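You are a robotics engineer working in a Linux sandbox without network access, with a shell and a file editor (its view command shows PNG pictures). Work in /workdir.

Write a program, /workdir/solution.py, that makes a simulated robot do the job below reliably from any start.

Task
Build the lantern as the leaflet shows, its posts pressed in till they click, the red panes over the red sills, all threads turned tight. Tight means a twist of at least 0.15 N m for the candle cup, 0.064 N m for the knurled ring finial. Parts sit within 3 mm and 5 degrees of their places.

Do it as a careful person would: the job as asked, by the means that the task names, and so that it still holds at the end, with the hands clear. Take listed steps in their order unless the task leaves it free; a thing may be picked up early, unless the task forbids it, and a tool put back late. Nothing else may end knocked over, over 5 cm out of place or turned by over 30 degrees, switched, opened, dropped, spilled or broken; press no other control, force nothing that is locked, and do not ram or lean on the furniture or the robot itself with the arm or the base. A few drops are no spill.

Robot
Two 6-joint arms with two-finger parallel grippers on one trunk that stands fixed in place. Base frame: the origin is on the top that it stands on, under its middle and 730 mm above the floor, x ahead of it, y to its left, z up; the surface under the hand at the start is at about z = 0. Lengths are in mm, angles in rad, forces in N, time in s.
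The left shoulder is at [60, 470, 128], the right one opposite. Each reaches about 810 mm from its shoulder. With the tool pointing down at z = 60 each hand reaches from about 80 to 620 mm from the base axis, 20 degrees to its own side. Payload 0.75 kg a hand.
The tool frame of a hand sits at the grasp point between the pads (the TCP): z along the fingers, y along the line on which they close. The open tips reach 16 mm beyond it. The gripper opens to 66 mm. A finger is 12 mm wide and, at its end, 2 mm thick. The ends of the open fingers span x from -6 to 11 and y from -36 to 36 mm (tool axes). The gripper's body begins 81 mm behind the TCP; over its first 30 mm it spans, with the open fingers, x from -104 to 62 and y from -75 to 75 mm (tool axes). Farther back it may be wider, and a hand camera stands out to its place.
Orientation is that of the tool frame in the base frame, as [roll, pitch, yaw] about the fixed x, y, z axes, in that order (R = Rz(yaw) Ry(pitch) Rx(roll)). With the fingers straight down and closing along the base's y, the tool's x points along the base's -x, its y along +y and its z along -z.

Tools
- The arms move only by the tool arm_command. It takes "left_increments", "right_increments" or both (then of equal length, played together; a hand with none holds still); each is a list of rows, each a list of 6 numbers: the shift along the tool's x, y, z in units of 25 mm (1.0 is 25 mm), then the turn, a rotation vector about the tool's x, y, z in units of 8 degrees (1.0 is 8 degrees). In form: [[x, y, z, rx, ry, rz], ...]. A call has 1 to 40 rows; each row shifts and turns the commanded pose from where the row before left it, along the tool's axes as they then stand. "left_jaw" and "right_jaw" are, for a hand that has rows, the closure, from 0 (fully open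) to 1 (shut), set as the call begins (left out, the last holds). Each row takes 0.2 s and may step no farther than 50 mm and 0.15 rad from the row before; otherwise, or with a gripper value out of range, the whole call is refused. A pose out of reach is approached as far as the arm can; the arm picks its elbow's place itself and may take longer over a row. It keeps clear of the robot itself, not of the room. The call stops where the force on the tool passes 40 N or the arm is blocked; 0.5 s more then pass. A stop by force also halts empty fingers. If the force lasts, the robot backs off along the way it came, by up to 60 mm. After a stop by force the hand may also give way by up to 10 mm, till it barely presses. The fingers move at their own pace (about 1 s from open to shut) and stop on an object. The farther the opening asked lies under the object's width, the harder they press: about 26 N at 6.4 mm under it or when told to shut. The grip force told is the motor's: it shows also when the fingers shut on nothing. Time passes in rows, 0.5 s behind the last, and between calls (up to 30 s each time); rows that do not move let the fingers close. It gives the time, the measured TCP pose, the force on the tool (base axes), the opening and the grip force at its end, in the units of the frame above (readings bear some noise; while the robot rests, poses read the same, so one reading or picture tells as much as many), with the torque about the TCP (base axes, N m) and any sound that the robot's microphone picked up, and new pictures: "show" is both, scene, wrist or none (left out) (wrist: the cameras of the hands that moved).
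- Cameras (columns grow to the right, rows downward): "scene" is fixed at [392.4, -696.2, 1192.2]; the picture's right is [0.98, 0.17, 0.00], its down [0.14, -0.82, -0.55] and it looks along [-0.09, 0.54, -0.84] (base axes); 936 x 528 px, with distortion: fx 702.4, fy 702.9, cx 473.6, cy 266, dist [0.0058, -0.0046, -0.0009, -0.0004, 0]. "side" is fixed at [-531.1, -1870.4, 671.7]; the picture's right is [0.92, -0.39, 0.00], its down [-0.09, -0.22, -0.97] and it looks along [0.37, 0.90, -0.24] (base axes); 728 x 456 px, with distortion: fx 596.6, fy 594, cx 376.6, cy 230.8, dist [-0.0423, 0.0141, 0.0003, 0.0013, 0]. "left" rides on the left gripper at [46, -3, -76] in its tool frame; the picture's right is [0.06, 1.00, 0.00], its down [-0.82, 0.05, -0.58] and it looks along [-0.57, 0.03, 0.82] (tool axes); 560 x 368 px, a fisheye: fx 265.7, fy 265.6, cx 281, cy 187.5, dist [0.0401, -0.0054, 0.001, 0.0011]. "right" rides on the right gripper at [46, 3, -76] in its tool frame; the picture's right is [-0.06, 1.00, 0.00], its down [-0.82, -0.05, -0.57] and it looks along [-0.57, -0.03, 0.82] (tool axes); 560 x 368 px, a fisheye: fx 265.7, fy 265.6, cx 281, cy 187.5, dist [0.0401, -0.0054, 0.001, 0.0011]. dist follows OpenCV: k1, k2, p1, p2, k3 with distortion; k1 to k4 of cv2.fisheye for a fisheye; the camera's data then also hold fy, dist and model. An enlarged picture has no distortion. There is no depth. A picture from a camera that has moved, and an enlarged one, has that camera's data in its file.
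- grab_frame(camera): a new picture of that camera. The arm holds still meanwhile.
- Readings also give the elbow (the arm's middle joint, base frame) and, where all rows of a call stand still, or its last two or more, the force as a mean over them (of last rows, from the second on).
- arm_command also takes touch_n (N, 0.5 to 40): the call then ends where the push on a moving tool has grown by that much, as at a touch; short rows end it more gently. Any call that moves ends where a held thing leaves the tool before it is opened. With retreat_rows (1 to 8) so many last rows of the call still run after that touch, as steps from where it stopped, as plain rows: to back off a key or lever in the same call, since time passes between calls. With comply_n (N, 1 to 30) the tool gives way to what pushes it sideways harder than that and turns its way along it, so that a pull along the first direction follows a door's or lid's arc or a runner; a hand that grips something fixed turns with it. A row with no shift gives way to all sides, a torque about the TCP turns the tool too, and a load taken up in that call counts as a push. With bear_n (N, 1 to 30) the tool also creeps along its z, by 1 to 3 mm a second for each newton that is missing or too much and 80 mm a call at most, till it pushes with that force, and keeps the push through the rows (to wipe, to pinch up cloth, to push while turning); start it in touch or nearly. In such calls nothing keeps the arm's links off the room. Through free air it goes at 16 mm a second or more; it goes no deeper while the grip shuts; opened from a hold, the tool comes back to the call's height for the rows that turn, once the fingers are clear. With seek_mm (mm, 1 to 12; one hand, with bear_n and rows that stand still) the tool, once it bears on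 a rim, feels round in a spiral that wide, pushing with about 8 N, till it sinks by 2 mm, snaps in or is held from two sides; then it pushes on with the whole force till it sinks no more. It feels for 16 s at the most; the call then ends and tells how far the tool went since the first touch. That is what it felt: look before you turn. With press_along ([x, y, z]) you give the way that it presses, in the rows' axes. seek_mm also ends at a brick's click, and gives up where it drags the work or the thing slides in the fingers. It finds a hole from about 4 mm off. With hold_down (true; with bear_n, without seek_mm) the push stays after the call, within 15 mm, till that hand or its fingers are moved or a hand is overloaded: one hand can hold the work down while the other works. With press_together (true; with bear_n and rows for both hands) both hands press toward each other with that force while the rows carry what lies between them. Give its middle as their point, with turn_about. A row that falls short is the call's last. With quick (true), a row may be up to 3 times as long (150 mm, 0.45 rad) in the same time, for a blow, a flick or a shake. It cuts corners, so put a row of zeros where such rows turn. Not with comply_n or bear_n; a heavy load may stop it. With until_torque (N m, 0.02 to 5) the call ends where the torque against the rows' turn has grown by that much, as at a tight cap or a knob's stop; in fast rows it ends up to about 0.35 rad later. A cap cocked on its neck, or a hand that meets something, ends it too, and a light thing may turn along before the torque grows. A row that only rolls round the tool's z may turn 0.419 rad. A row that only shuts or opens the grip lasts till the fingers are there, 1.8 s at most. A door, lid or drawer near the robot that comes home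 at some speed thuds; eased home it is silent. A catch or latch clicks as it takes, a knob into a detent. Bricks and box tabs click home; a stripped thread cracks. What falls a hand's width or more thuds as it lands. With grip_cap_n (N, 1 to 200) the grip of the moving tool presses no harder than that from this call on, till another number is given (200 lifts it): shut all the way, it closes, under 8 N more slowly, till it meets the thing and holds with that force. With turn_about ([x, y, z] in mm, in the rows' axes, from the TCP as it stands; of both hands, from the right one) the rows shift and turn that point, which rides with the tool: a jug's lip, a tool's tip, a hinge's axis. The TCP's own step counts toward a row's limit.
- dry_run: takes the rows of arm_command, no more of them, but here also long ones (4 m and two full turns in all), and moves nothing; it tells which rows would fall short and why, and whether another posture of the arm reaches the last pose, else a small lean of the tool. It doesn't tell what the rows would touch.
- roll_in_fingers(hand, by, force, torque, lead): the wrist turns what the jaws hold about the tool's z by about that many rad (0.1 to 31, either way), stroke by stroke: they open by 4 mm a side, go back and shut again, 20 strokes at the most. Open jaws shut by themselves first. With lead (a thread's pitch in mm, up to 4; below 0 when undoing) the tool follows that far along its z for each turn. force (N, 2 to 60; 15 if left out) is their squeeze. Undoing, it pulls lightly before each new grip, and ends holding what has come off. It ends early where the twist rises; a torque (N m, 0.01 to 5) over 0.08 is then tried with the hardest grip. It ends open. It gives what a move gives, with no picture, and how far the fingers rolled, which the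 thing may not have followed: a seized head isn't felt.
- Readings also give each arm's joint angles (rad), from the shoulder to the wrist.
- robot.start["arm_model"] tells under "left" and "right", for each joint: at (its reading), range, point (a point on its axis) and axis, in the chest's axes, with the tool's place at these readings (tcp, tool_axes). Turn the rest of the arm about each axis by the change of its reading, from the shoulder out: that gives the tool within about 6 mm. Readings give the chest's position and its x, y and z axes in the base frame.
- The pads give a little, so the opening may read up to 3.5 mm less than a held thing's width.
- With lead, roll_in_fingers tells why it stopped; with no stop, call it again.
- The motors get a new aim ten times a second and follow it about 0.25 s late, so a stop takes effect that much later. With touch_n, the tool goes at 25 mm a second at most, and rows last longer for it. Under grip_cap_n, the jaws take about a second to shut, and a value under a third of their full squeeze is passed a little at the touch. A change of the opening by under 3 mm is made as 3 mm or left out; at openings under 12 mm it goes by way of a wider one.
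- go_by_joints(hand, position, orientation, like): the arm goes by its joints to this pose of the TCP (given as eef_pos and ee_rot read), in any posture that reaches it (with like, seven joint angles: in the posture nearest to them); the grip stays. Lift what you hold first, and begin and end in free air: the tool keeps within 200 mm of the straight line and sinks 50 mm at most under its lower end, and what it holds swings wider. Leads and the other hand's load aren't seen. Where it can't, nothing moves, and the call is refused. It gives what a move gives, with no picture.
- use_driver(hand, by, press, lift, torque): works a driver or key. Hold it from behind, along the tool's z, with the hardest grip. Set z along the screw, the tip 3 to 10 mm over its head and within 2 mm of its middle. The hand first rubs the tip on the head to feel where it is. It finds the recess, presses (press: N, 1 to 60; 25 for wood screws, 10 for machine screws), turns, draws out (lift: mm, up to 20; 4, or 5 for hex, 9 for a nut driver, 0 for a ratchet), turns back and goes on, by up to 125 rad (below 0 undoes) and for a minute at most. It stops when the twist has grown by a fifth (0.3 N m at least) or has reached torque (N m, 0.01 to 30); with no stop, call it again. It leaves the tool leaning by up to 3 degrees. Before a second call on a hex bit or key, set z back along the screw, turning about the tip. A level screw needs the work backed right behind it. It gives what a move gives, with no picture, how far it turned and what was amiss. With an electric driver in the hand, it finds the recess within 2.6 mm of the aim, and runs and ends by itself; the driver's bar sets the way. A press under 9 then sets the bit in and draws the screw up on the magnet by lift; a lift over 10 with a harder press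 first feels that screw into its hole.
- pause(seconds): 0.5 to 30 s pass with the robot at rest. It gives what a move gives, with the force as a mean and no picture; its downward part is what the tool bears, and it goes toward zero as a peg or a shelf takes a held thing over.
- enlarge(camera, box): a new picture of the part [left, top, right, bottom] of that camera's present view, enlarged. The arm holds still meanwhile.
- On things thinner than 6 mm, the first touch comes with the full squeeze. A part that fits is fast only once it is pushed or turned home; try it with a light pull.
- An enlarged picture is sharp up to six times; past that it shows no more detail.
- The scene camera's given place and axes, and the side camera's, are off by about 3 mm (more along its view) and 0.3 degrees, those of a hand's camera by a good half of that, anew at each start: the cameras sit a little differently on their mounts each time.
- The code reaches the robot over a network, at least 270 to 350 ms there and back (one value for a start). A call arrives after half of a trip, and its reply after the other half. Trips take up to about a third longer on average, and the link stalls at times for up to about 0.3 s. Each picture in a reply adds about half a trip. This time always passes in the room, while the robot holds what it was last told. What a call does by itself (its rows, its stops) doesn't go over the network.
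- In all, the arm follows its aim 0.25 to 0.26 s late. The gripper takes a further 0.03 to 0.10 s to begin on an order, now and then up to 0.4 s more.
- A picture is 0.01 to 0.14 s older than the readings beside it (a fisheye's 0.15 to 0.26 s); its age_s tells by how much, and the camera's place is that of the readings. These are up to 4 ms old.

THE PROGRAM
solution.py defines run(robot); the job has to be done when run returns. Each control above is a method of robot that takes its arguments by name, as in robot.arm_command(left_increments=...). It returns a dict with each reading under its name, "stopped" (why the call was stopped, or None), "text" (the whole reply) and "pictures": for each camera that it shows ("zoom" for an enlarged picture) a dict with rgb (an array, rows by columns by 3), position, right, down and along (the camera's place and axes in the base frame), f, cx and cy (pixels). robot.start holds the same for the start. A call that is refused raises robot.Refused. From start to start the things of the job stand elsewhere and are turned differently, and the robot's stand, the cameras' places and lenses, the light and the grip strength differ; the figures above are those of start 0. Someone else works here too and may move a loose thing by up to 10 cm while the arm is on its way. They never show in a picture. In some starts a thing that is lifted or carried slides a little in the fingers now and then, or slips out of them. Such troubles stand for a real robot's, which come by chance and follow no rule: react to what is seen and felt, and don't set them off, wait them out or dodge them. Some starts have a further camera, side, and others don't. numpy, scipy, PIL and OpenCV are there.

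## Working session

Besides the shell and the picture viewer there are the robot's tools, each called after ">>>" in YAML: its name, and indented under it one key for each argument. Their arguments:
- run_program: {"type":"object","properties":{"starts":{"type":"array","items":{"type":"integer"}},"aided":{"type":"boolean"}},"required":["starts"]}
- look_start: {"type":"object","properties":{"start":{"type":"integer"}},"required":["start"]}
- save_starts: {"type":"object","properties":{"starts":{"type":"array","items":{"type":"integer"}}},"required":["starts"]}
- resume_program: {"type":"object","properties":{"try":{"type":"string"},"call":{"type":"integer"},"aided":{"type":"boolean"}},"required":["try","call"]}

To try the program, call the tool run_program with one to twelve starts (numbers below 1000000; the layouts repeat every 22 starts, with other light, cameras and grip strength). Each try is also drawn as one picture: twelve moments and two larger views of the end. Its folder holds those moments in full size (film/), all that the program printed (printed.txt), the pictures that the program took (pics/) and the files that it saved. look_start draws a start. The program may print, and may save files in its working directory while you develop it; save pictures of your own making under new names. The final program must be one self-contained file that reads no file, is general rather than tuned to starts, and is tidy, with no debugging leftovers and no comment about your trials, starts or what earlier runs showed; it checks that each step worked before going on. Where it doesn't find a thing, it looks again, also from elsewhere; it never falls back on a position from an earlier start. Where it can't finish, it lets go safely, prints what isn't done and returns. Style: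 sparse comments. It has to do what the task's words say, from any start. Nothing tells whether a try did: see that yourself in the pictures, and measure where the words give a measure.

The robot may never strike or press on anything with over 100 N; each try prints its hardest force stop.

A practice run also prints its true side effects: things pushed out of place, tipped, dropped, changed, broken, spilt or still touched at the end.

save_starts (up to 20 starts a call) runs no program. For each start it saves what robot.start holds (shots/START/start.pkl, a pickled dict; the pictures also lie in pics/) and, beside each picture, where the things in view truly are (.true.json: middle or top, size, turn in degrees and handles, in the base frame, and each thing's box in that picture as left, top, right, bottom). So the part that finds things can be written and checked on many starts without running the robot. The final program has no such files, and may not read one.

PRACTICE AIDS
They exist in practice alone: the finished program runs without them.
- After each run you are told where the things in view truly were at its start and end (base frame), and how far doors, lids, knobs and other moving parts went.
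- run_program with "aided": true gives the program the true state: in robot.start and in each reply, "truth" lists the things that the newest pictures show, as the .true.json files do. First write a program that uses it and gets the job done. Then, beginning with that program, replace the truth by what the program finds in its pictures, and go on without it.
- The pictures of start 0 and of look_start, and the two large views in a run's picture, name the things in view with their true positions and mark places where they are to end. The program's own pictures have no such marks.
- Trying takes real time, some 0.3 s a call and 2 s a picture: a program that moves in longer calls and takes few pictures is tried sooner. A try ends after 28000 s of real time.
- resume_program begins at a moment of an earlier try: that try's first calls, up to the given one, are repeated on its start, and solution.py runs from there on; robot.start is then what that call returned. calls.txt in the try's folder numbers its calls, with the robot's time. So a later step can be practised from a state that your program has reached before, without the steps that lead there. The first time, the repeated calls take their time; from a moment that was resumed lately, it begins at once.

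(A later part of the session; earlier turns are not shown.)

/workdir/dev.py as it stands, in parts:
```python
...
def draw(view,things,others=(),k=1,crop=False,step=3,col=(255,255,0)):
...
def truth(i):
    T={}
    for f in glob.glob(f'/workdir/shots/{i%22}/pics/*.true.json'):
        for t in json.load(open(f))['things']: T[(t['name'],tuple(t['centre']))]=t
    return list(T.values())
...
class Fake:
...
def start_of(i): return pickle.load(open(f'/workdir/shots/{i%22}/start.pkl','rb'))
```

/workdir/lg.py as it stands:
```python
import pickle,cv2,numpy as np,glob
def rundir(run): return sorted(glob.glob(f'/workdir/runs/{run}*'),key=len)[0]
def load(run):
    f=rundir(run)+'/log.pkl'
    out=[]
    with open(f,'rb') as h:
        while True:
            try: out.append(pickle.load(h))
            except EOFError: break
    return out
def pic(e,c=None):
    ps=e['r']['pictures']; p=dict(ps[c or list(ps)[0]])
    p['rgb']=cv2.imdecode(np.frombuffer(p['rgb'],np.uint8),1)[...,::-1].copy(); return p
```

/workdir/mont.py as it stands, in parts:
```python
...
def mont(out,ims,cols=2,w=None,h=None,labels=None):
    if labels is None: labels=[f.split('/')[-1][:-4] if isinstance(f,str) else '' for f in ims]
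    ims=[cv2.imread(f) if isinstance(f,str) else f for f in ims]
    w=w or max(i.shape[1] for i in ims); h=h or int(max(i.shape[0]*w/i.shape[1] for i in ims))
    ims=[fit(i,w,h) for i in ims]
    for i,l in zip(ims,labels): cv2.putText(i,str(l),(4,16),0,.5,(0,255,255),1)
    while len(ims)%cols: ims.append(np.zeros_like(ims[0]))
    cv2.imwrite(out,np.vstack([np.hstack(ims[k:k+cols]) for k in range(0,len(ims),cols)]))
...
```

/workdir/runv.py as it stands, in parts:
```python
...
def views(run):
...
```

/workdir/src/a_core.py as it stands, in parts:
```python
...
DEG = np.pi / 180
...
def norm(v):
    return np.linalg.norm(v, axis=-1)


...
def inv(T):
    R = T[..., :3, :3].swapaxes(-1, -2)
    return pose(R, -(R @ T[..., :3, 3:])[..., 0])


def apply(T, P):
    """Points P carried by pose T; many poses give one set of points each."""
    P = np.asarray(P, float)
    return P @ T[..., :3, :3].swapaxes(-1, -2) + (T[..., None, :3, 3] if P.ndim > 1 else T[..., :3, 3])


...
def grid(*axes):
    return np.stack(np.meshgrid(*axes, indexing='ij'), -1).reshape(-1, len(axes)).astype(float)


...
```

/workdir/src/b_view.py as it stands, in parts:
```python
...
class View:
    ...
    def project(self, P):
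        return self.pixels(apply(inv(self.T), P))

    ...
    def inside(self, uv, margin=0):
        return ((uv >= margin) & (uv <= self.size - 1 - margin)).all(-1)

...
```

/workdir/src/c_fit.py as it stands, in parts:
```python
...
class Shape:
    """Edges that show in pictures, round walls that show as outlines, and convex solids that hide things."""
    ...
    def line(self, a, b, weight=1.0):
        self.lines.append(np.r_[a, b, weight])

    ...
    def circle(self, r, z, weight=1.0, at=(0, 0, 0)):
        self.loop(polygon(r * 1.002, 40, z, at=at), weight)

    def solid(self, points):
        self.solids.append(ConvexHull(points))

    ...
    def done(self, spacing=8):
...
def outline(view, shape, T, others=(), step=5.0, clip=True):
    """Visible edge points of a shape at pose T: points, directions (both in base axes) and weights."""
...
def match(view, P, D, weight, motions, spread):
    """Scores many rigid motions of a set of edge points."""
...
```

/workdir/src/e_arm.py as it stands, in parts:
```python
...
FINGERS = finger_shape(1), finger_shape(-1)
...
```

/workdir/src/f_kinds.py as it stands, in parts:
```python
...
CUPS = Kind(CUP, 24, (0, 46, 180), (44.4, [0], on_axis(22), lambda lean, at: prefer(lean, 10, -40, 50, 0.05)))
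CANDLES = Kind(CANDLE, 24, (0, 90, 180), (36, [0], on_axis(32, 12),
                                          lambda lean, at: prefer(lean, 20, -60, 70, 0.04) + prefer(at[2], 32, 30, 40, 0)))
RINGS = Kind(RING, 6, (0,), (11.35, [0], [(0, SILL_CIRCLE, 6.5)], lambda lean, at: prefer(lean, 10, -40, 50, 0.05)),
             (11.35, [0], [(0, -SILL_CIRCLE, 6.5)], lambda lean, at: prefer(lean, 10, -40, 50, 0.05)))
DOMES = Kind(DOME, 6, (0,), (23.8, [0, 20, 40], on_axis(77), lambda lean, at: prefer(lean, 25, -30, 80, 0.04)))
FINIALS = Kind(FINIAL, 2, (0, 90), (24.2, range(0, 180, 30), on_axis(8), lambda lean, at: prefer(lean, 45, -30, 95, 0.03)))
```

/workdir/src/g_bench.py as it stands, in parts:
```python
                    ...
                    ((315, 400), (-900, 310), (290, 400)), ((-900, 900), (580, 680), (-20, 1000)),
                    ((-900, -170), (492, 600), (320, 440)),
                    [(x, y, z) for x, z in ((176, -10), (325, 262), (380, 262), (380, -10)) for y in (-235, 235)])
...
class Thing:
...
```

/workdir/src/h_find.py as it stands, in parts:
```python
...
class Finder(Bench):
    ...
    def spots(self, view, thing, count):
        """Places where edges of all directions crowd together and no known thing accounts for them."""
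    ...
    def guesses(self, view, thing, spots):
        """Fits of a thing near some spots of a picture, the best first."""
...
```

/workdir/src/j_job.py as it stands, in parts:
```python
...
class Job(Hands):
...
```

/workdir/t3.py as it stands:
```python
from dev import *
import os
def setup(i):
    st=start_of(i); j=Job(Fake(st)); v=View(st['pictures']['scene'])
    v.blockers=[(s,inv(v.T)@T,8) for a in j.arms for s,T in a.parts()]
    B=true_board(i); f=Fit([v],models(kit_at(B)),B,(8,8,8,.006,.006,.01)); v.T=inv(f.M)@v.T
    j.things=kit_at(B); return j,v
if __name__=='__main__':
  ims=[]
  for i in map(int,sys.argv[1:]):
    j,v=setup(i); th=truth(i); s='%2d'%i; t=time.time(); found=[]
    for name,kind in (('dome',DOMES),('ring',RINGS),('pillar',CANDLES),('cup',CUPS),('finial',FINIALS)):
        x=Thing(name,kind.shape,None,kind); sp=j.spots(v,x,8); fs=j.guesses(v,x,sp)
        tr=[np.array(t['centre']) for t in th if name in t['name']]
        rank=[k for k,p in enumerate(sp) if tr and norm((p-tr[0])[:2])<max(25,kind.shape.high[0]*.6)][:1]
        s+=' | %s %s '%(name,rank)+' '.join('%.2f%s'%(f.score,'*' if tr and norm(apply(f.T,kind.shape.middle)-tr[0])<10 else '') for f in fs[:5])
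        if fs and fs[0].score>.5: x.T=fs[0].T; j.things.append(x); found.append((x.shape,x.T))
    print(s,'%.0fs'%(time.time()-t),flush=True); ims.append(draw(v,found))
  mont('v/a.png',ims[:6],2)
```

View /workdir/v/a.png

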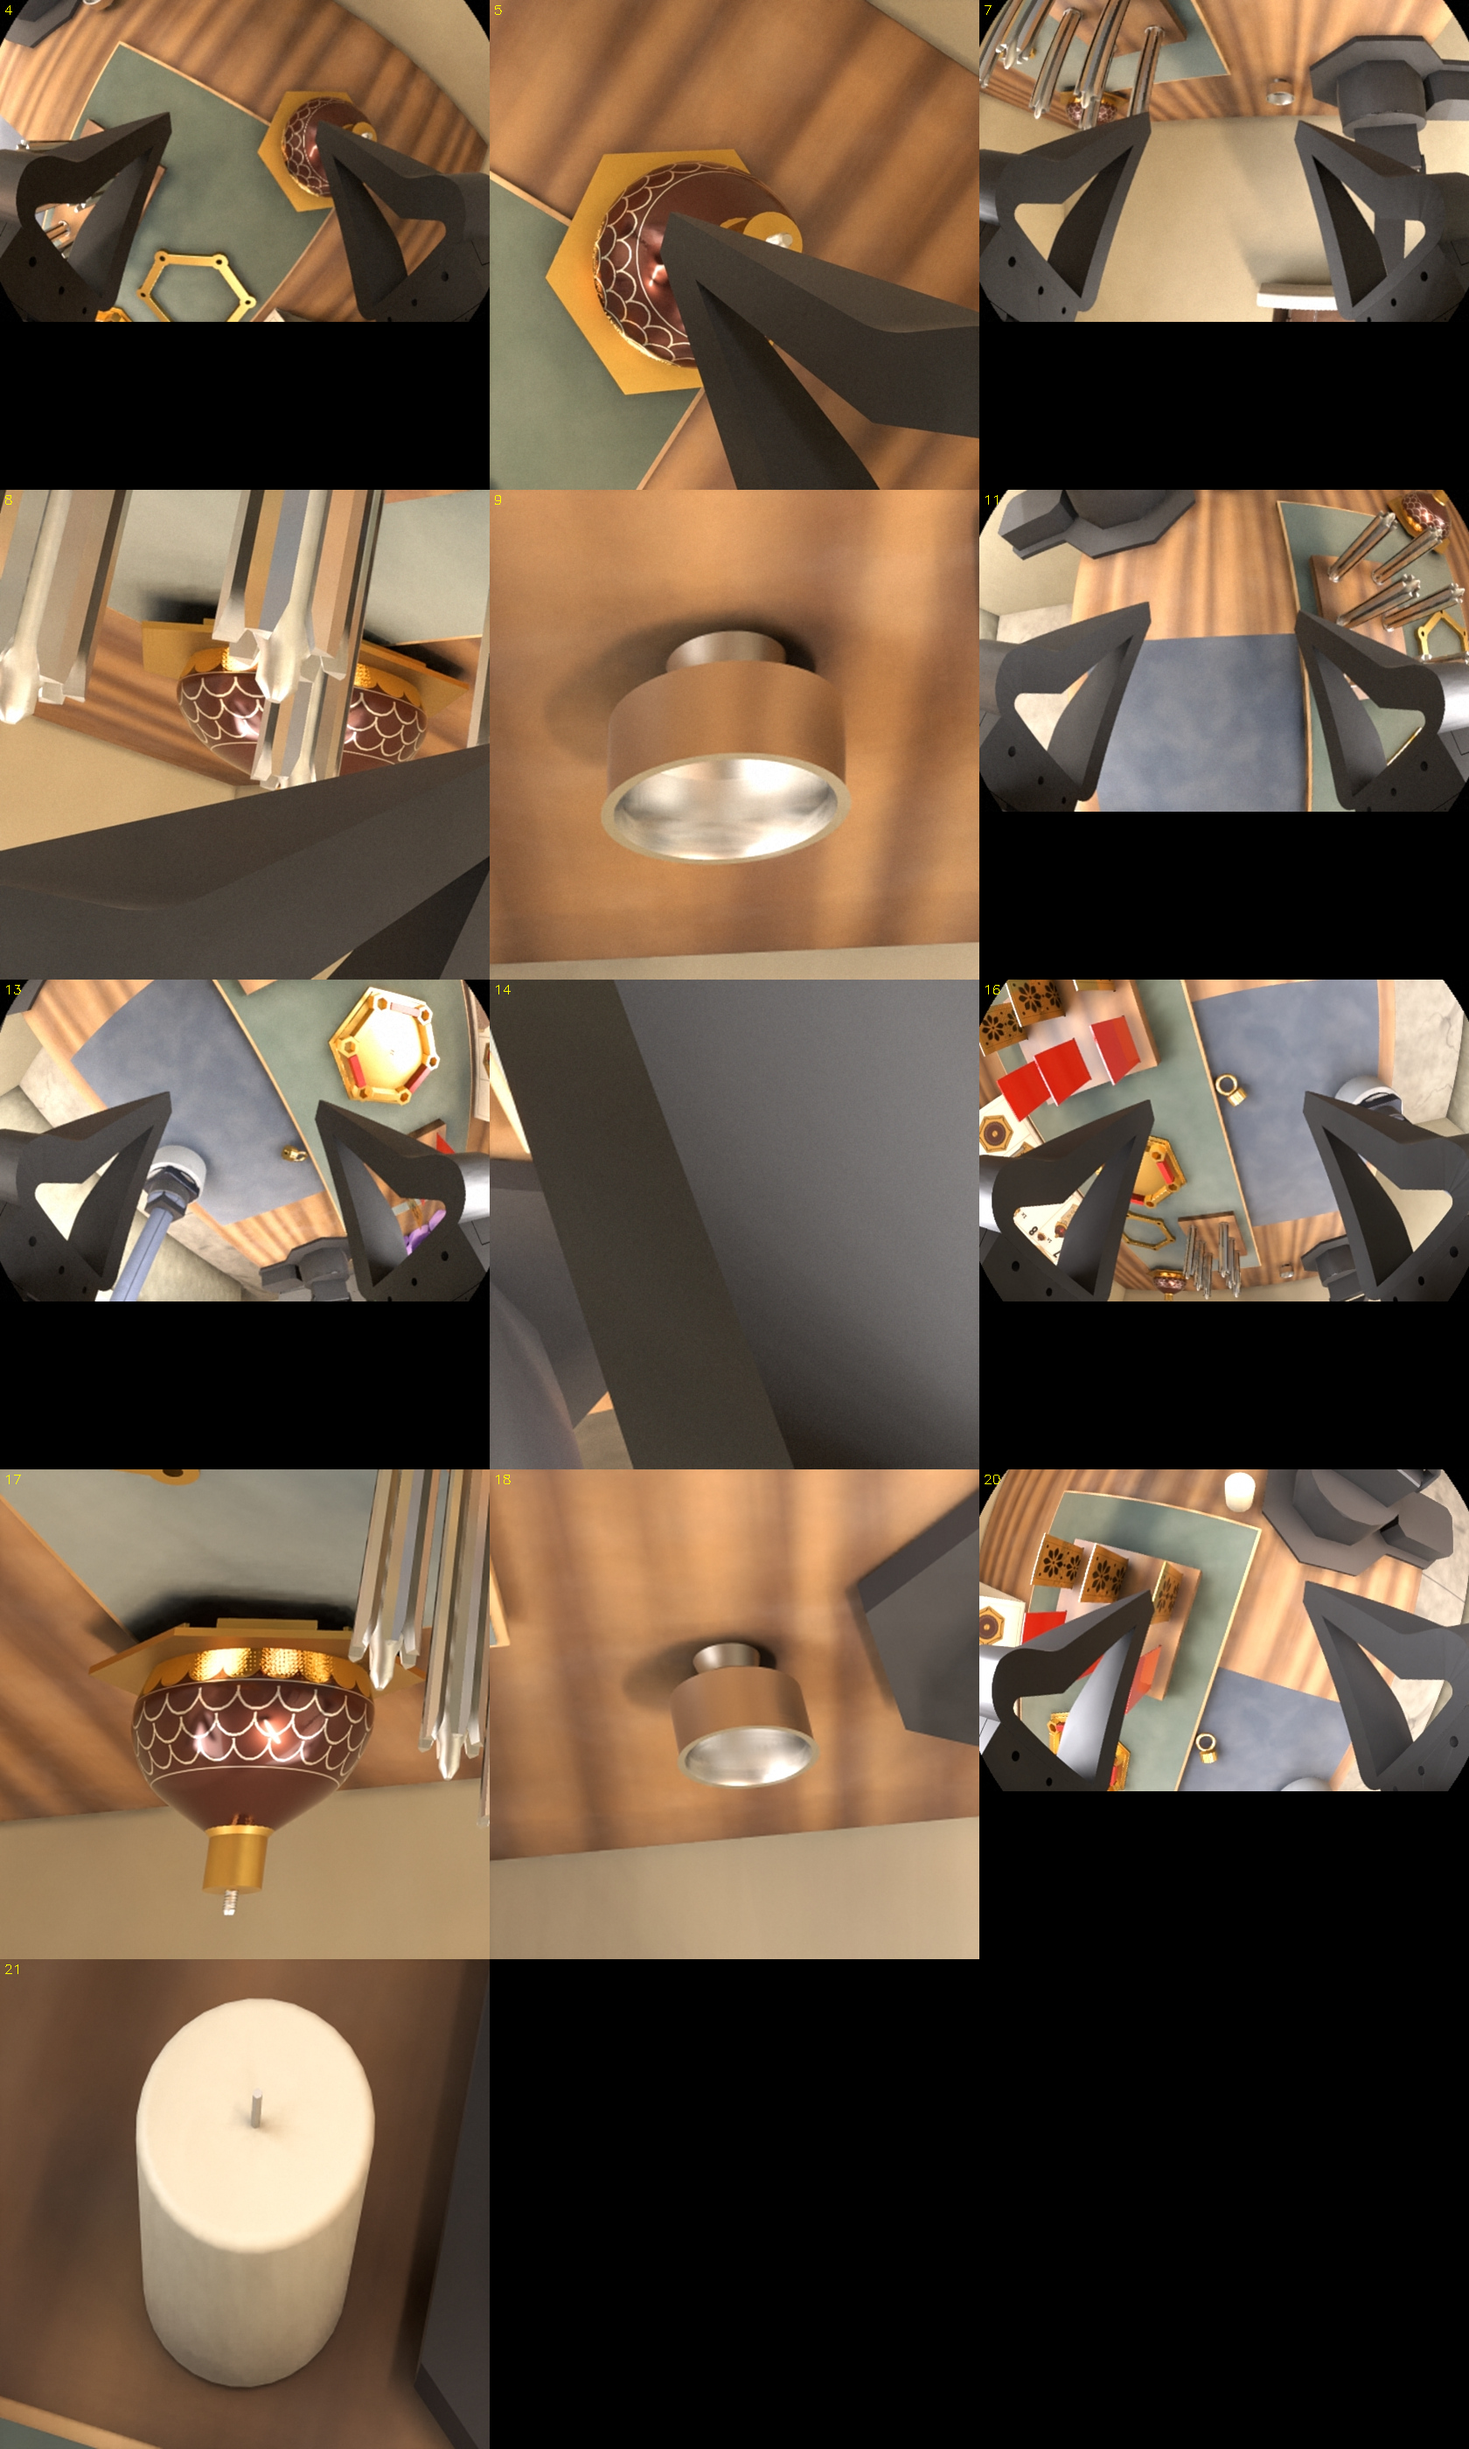

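```bash
cd /workdir && export OMP_NUM_THREADS=1 OPENBLAS_NUM_THREADS=1 && cat > t4.py <<'E'
from dev import *
from runv import views
from t3 import setup
def box(im,v,T,b,k=1):
    C=grid(*b)
    for i in range(8):
        for j in range(i):
            if (C[i]!=C[j]).sum()==1:
                P=apply(T,np.linspace(C[i],C[j],60)); ok=apply(inv(v.T),P)[:,2]>10
                for p in v.project(P[ok]): cv2.circle(im,(int(p[0]),int(p[1])),1,(0,255,0),-1)
ims=[]
b=((-900,-170),(492,600),(320,440))
V=views('013_start3'); v=V[7]; im=v.rgb[...,::-1].copy(); box(im,v,v.things[0].T,b); ims.append(im)
for i in (1,7,17):
    j,v=setup(i); im=v.rgb[...,::-1].copy(); box(im,v,j.things[0].T,b); ims.append(im)
mont('v/a.png',ims,2,800)
E
python t4.py
```

```text
(no output)
```

View /workdir/v/a.png

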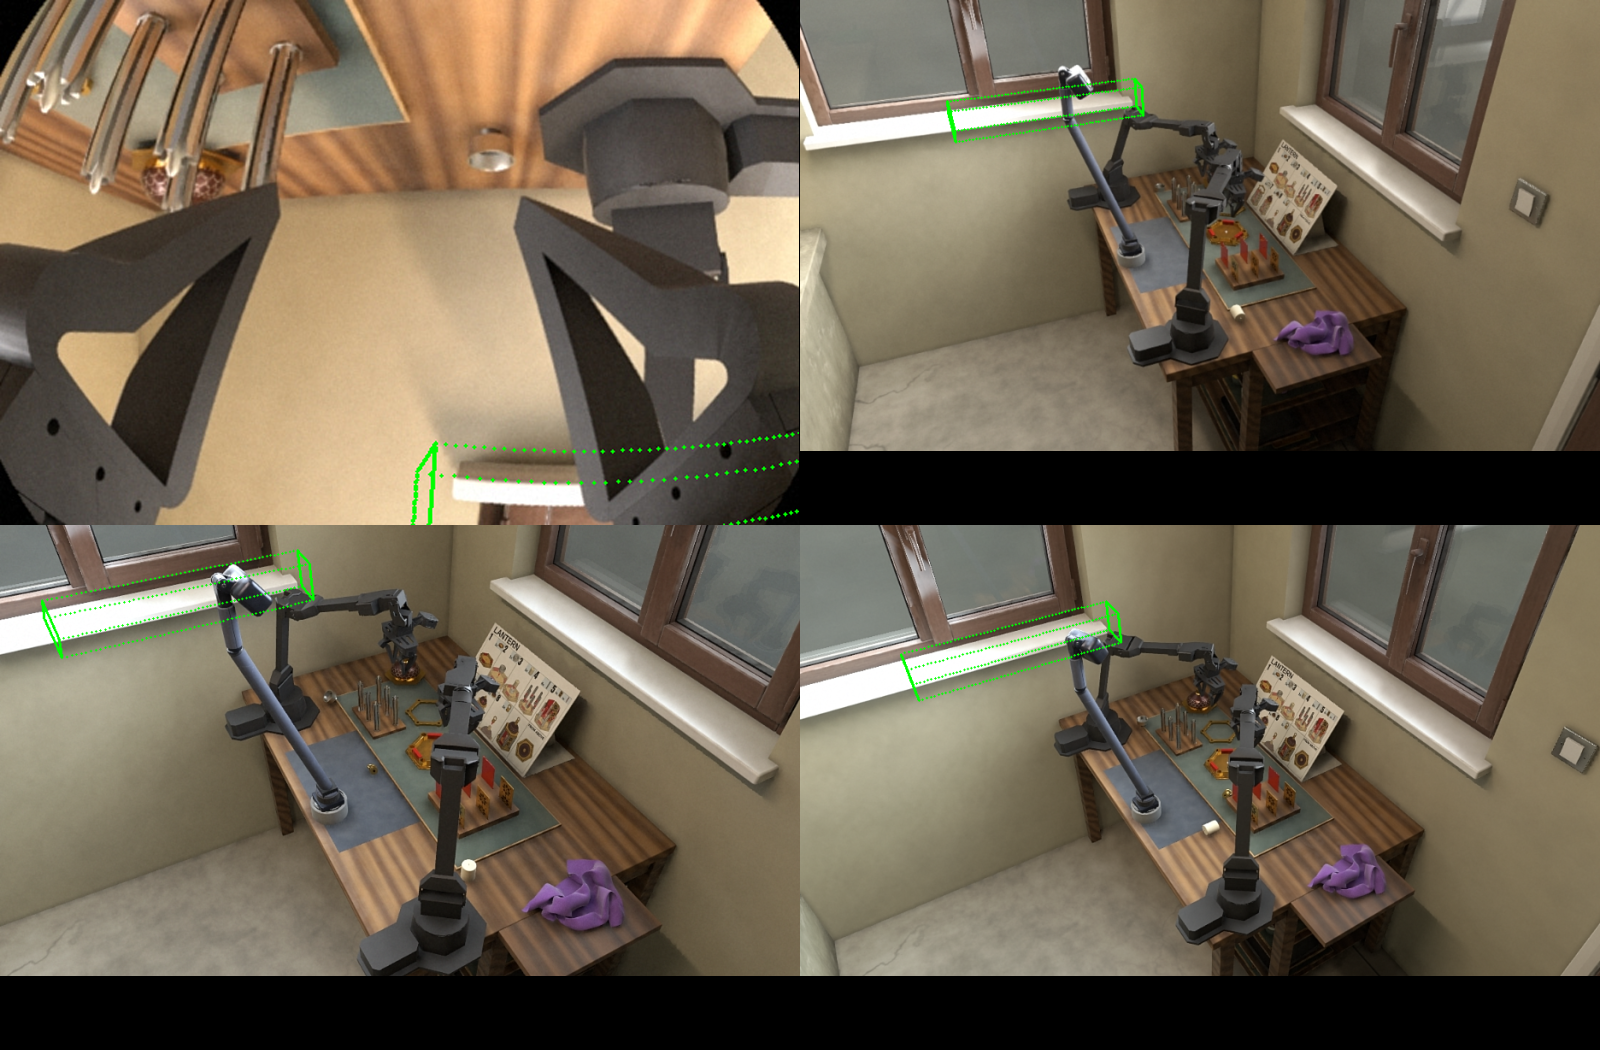

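```bash
cd /workdir && export OMP_NUM_THREADS=1 OPENBLAS_NUM_THREADS=1 && cat > t4.py <<'E'
from dev import *
from runv import views
from t3 import setup
Vs=[]
for r in ('013_start3','013_start1','013_start6','013_start14','012_start1','012_start3'):
    for n,v in views(r).items():
        if not v.zoom and v.inside(v.project(apply(v.things[0].T,[-200,520,380])),8) and (apply(inv(v.T),apply(v.things[0].T,[-200,520,380]))[2]>100): Vs.append((v,v.things[0].T))
for i in (1,7,17,20,8):
    j,v=setup(i); Vs.append((v,j.things[0].T))
def sill(x=-195,y=520,z0=365,z1=400):
    s=Shape(); s.line((x-400,y,z0),(x,y,z0)); s.line((x-400,y,z1-2),(x,y,z1-2),.3); s.line((x,y,z0),(x,y,z1),3); s.line((x,y,z0),(x,y+50,z0),2); s.line((x,y,z1),(x,y+50,z1),2); s.solid(grid((x-400,x-1),(y+1,y+60),(z0+1,z1-1))); return s.done(500)
best=[]
for y in range(485,560,5):
  for z0 in range(335,400,5):
    for x in (-210,-200,-190,-180):
        s=sill(x,y,z0,z0+35); sc=0
        for v,B in Vs:
            v.blockers=[b for b in v.blockers if b[0] in FINGERS]
            P,D,w=outline(v,s,B,(),4)
            if len(P)>3: sc+=match(v,P,D,w,np.eye(4)[None],2.5)[0]/w.sum()
        best.append((sc,x,y,z0))
best.sort(reverse=True); print(len(Vs),best[:5])
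s=sill(*best[0][1:],best[0][3]+35); ims=[]
for v,B in Vs:
    im=draw(v,[(s,B)],k=3,step=4,col=(0,255,0)); c=((v.project(apply(B,[-230,520,380]))+.5)*3).astype(int); lo=np.maximum(c-[190,130],0); ims.append(im[lo[1]:lo[1]+260,lo[0]:lo[0]+380])
mont('v/a.png',ims[-8:],4,380)
E
python t4.py
```

```text
6 [(np.float64(2.3598118745391243), -200, 545, 340), (np.float64(2.3059403421517963), -200, 550, 340), (np.float64(2.2617873618560096), -200, 550, 335), (np.float64(2.2568080725013084), -200, 545, 345), (np.float64(2.255720788836316), -200, 555, 340)]
```

View /workdir/v/a.png

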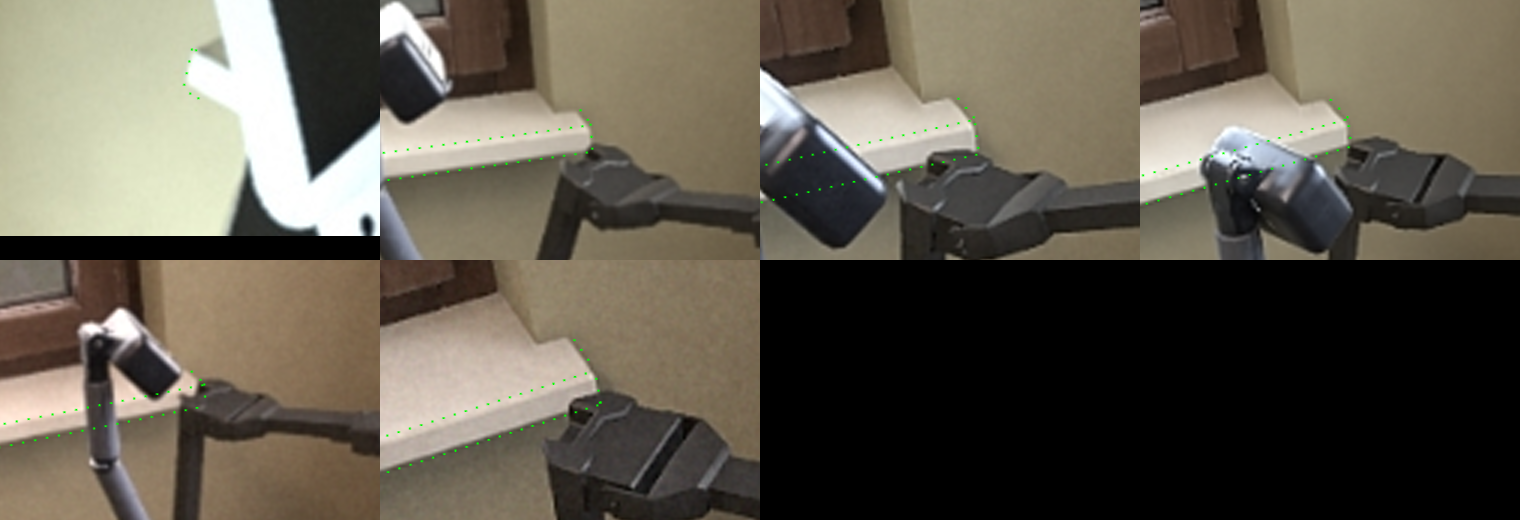

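```bash
cd /workdir && export OMP_NUM_THREADS=1 OPENBLAS_NUM_THREADS=1 && sed -i 's/((-900, -170), (492, 600), (320, 440))/((-900, -192), (536, 600), (332, 384))/' src/g_bench.py && cat > t4.py <<'E'
from dev import *
from runv import views
v=views('013_start3')[7]; print(v.project(apply(v.things[0].T,[[-200,545,340],[-200,545,375],[-200,590,340]])))
E
python t4.py; cat > t5.py <<'E'
from dev import *
from runv import views
KINDS=dict(dome=DOMES,ring=RINGS,candle=CANDLES,cup=CUPS,finial=FINIALS)
def test(i,names):
    V=views('013_start%d'%i); j=Job(Fake(start_of(i))); th=truth(i)
    for name in names:
        kind=KINDS[name]; tr=[t for t in th if t['name'].endswith(name)]; s='%2d %s:'%(i,name); t0=time.time()
        for n,v in V.items():
            j.things=v.things; x=Thing(name,kind.shape,None,kind)
            c=np.array(tr[0]['centre']) if tr else None
            if v.zoom:
                if c is None or norm(v.project(c)-280)>40: continue
                fs=j.guesses(v,x,[c+[3,-3,0]]); s+=' Z%d'%n
            else:
                if n<3: continue
                fs=j.guesses(v,x,j.spots(v,x,6)); s+=' | %d'%n
            for f in fs[:1 if v.zoom else 2]:
                p=apply(f.T,kind.shape.middle); good=c is not None and norm((p-c)[:2])<12
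                if f.proof>.3 or good: s+=' %.2f%s'%(f.proof,'*' if good else '' if c is not None else str(p[:2].round().astype(int)))
                if good and v.zoom: s+='(%d° %.0f)'%(np.arccos(f.T[2,2])/DEG,norm((p-c)[:2]))
        print(s,'%.0fs'%(time.time()-t0),flush=True)
for i in map(int,sys.argv[2:]): test(i,sys.argv[1].split(','))
E
python t5.py dome,cup,candle,finial 0 1 2 3 6 > o1.txt & python t5.py dome,cup,candle,finial 7 9 11 14 16 > o2.txt; wait; cat o1.txt o2.txt | sort -k2,2 -s
```

```text
[[317.24 333.52]
 [315.52 352.98]
 [320.55 324.7 ]]
 0 candle: | 4 0.41 0.39 | 7 0.32 | 10 0.47 0.41 | 14 Z15 0.70*(178° 2) | 17 0.33 0.31 Z18 | 20 0.78* 0.75* Z21 0.77*(0° 2) 7s
 1 candle: | 4 0.41 0.41 | 8 0.40 0.39 | 12 | 15 0.36 0.34 | 20 0.33 Z21 0.56*(92° 10) | 23 0.60* 0.60* Z24 0.64*(86° 10) 6s
 2 candle: | 4 0.37 0.32 | 7 0.38 0.35 | 11 0.36 0.36 | 15 0.34* 0.34* Z16 0.67*(90° 2) | 18 0.55* 0.55* Z19 0.51*(86° 2) | 21 0.36 0.34 Z22 0.59*(90° 2) 8s
 3 candle: | 4 0.33 0.31 | 7 | 11 | 13 0.46 Z14 | 16 | 20 0.59* 0.58* Z21 0.81*(0° 2) 7s
 6 candle: | 4 0.33 0.30 | 8 0.42 0.39 | 12 0.35 0.33 | 15 0.50* 0.49* | 20 0.53* 0.53* Z21 0.52*(86° 4) | 23 0.33 0.31 Z24 0.49*(85° 2) 7s
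 7 candle: | 4 0.41 0.40 | 7 | 11 0.37 0.33 | 14 0.32 0.32 Z15 0.78*(1° 4) | 17 0.40 0.36 Z18 0.62*(178° 3) | 20 0.36 0.32 Z21 0.76*(0° 5) 8s
 9 candle: | 4 0.53 0.52 | 8 | 12 0.35 0.32 | 15 Z16 0.78*(178° 2) | 18 0.33 0.30 Z19 0.24*(90° 8) | 21 0.30 Z22 0.77*(0° 4) 7s
11 candle: | 4 0.34 0.34 | 8 0.44 0.35 | 12 0.33 0.33 | 15 Z16 0.40*(94° 2) | 18 0.57* 0.47* Z19 0.62*(86° 1) | 21 0.48* 0.48* Z22 0.61*(88° 1) 8s
14 candle: | 4 0.39 0.33 | 8 0.38 0.37 | 12 0.46 0.36 | 15 0.34 | 20 Z21 0.74*(0° 9) | 23 0.35 0.32 Z24 0.77*(179° 9) 10s
16 candle: | 4 | 7 0.47 0.31 | 11 | 15 Z16 | 18 0.51* 0.46* Z19 0.75*(0° 5) | 21 0.79* 0.73* Z22 0.75*(0° 6) 9s
 0 cup: | 4 0.41 0.37 | 7 | 10 Z12 0.80*(0° 1) | 14 | 17 | 20 0.37 8s
 1 cup: | 4 0.62* 0.39 Z6 0.70*(0° 3) | 8 0.60* 0.41 Z10 0.79*(0° 5) | 12 0.36 | 15 0.45 0.44* | 20 | 23 0.41 0.34 10s
 2 cup: | 4 0.42 0.39 | 7 0.60 0.58 Z9 0.80*(0° 1) | 11 0.60* 0.46* Z13 0.76*(0° 1) | 15 0.31 | 18 | 21 9s
 3 cup: | 4 0.33 | 7 0.30* Z9 0.50*(0° 6) | 11 0.35 0.31 | 13 0.37 | 16 0.61 0.30 Z18 0.39 | 20 0.44 0.36 9s
 6 cup: | 4 0.32 0.32 | 8 0.63* 0.46* Z10 0.76*(0° 5) | 12 0.55* 0.39* Z13 0.78*(0° 3) | 15 0.64* 0.51* | 20 | 23 10s
 7 cup: | 4 0.56 0.52 | 7 0.51 0.30 Z9 0.75*(45° 4) | 11 0.39 0.36 Z12 | 14 0.38 0.36 | 17 | 20 7s
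 9 cup: | 4 0.42 0.39 | 8 | 12 0.60* 0.59* Z13 0.86*(0° 0) | 15 | 18 0.33 | 21 7s
11 cup: | 4 0.54 0.50 Z6 0.01*(45° 7) | 8 0.44 0.38 Z10 0.88*(0° 1) | 12 0.59* 0.42 Z13 0.74*(0° 3) | 15 0.31 | 18 0.38 | 21 0.38 0.38 11s
14 cup: | 4 0.37 0.35 Z6 0.72*(0° 7) | 8 0.66* 0.44* Z10 0.73*(0° 9) | 12 0.55* 0.35 Z13 0.78*(0° 6) | 15 0.65* 0.42* | 20 0.38 | 23 0.39 0.32 11s
16 cup: | 4 | 7 0.54 0.51 Z9 0.89*(0° 8) | 11 Z13 | 15 0.39 | 18 0.42 0.37 | 21 0.42 0.41 8s
 0 dome: | 4 0.48* 0.40 | 7 0.47 0.37 | 10 0.45 0.40 | 14 0.34 0.30 | 17 | 20 5s
 1 dome: | 4 0.71* 0.69* Z5 0.92*(0° 7) | 8 0.71* 0.70* | 12 | 15 0.35 | 20 | 23 0.32 6s
 2 dome: | 4 0.43* 0.43* | 7 0.43 0.39 | 11 0.39 0.38 | 15 0.33 0.33 | 18 0.30 | 21 5s
 3 dome: | 4 0.46 0.41 Z5 0.39 | 7 | 11 0.31 | 13 | 16 0.36 0.30 | 20 5s
 6 dome: | 4 0.75* 0.74* | 8 0.76* 0.73* Z9 0.35*(0° 4) | 12 0.35 | 15 0.32 | 20 | 23 7s
 7 dome: | 4 0.71* 0.69* Z5 0.77*(0° 4) | 7 0.64* 0.50* | 11 0.53 0.50 | 14 0.34 | 17 | 20 7s
 9 dome: | 4 0.83* 0.82* | 8 0.41 0.40 | 12 0.40 | 15 0.34 0.33 | 18 0.30 | 21 0.34 0.31 6s
11 dome: | 4 0.83* 0.81* Z5 0.93*(7° 1) | 8 0.49 0.47 | 12 0.38 0.37* | 15 0.38 0.38 | 18 0.34 | 21 6s
14 dome: | 4 0.70* 0.70* Z5 0.94*(0° 8) | 8 0.54* 0.53* | 12 0.38 | 15 0.36 | 20 | 23 7s
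16 dome: | 4 0.50* 0.49* | 7 0.68* 0.68* Z8 0.38*(8° 7) | 11 0.37 0.37 | 15 0.43 0.31 | 18 | 21 7s
 0 finial: | 4 0.36[375 522] 0.32[382 593] | 7 0.45[361 496] 0.33[372 499] | 10 0.37[412 517] 0.36[364 316] | 14 | 17 0.49[302 -26] 0.43[304 -28] | 20 5s
 1 finial: | 4 0.36[401 230] 0.33[519 419] | 8 0.30[402 232] | 12 0.33[383 218] | 15 0.36[260 476] 0.32[249 467] | 20 0.34[234 -50] 0.33[234 -50] | 23 0.38[224 -30] 5s
 2 finial: | 4 | 7 | 11 | 15 0.41[244 154] 0.39[242 144] | 18 | 21 0.33[ 419 -514] 5s
 3 finial: | 4 0.52[519 374] 0.35[512 375] | 7 | 11 0.38[593 411] | 13 0.43[181 -95] 0.42[182 -85] | 16 0.57[179 -97] 0.51[180 -96] | 20 0.54[179 -97] 0.52[180 -97] 8s
 6 finial: | 4 0.44[284 414] 0.32[304 435] | 8 0.35[287 428] 0.32[309 434] | 12 0.45[212 117] 0.39[212 118] | 15 0.54[211 117] 0.42[213 116] | 20 0.36[210 114] 0.34[210 114] | 23 0.36[ 228 -367] 0.33[ 220 -369] 7s
 7 finial: | 4 0.40[563 471] 0.39[552 467] | 7 0.46[186  98] 0.43[186  96] | 11 0.56[178  92] 0.48[187 100] | 14 0.57[177  89] 0.56[179  88] | 17 0.35[171  79] 0.34[186  89] | 20 5s
 9 finial: | 4 0.36[502 286] 0.33[489 463] | 8 0.36[383 282] 0.32[441 320] | 12 0.34[210 446] 0.30[ 79 311] | 15 0.54[218  -9] 0.50[217  -4] | 18 0.40[ 87 336] 0.31[ 87 334] | 21 0.33[ 504 -490] 5s
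11 finial: | 4 0.38[478 451] 0.37[478 451] | 8 0.49[429 421] 0.44[438 419] | 12 0.38[487 447] 0.37[528 423] | 15 | 18 0.37[137 -62] 0.37[138 -61] | 21 0.36[139 -62] 0.36[136 -60] 5s
14 finial: | 4 0.34[495 416] 0.32[495 416] | 8 | 12 0.33[509 386] 0.31[513 378] | 15 | 20 0.51[ 275 -131] 0.51[ 277 -131] | 23 0.48[ 272 -126] 0.47[ 274 -125] 8s
16 finial: | 4 0.38[431 494] | 7 0.37[434 488] 0.34[401 331] | 11 0.30[348 230] | 15 0.40[179 181] 0.37[177 181] | 18 0.38[193 186] | 21 5s
```

```bash
cd /workdir && export OMP_NUM_THREADS=1 OPENBLAS_NUM_THREADS=1 && cat > t6.py <<'E'
from dev import *
from runv import views
KINDS=dict(cup=CUPS,candle=CANDLES); ims=[]; lab=[]
for i in (0,3,7,9,14,16):
    V=views('013_start%d'%i); j=Job(Fake(start_of(i))); th=truth(i)
    for name,kind in KINDS.items():
        c=np.array([t for t in th if t['name'].endswith(name)][0]['centre']); s='%2d %s'%(i,name)
        for n,v in V.items():
            if v.zoom or n<3 or not v.inside(v.project(c),5) or apply(inv(v.T),c)[2]<50: continue
            j.things=v.things; x=Thing(name,kind.shape,None,kind); sp=j.spots(v,x,40); d=norm((sp-c)[:,:2])
            s+=' | %d: %s/%d d%.0f px%s'%(n,d.argmin(),len(sp),d.min(),v.project(c).round().astype(int))
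            if d.min()>15 or d.argmin()>5:
                u=v.project(c).astype(int); lo=np.maximum(u-60,0); ims.append(v.rgb[lo[1]:lo[1]+120,lo[0]:lo[0]+120,::-1].copy()); lab.append('%d %d'%(i,n))
        print(s)
mont('v/a.png',ims,8,180,labels=lab)
E
python t6.py
```

```text
 0 cup | 10: 7/15 d21 px[335  54]
 0 candle | 14: 17/40 d35 px[217 305] | 17: 7/17 d135 px[119 185] | 20: 5/18 d20 px[256 146]
 3 cup | 7: 0/13 d18 px[344 104] | 16: 3/28 d51 px[351 332]
 3 candle | 13: 3/20 d170 px[418 297] | 20: 2/15 d28 px[296  28]
 7 cup | 7: 7/13 d16 px[300  36] | 11: 17/18 d90 px[415 164]
 7 candle | 14: 11/37 d32 px[197 304] | 17: 11/17 d33 px[ 90 164] | 20: 9/24 d21 px[268  86]
 9 cup | 4: 8/14 d179 px[ 45 214] | 8: 6/17 d19 px[99 95] | 12: 1/17 d17 px[249  35] | 18: 1/13 d25 px[548  60]
 9 candle | 15: 17/40 d25 px[234 282] | 18: 6/19 d22 px[194 183] | 21: 6/27 d16 px[244 224]
14 cup | 4: 11/15 d34 px[ 75 160] | 8: 1/10 d21 px[118 102] | 12: 4/15 d15 px[286  85] | 15: 1/22 d15 px[469  75]
14 candle | 15: 8/25 d32 px[ 17 143] | 20: 8/22 d29 px[105 134] | 23: 8/23 d21 px[303 101]
16 cup | 7: 5/12 d19 px[310  35] | 11: 10/18 d42 px[429 166]
16 candle | 15: 15/17 d120 px[114 180] | 18: 2/19 d17 px[204 155] | 21: 5/19 d16 px[272 240]
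```

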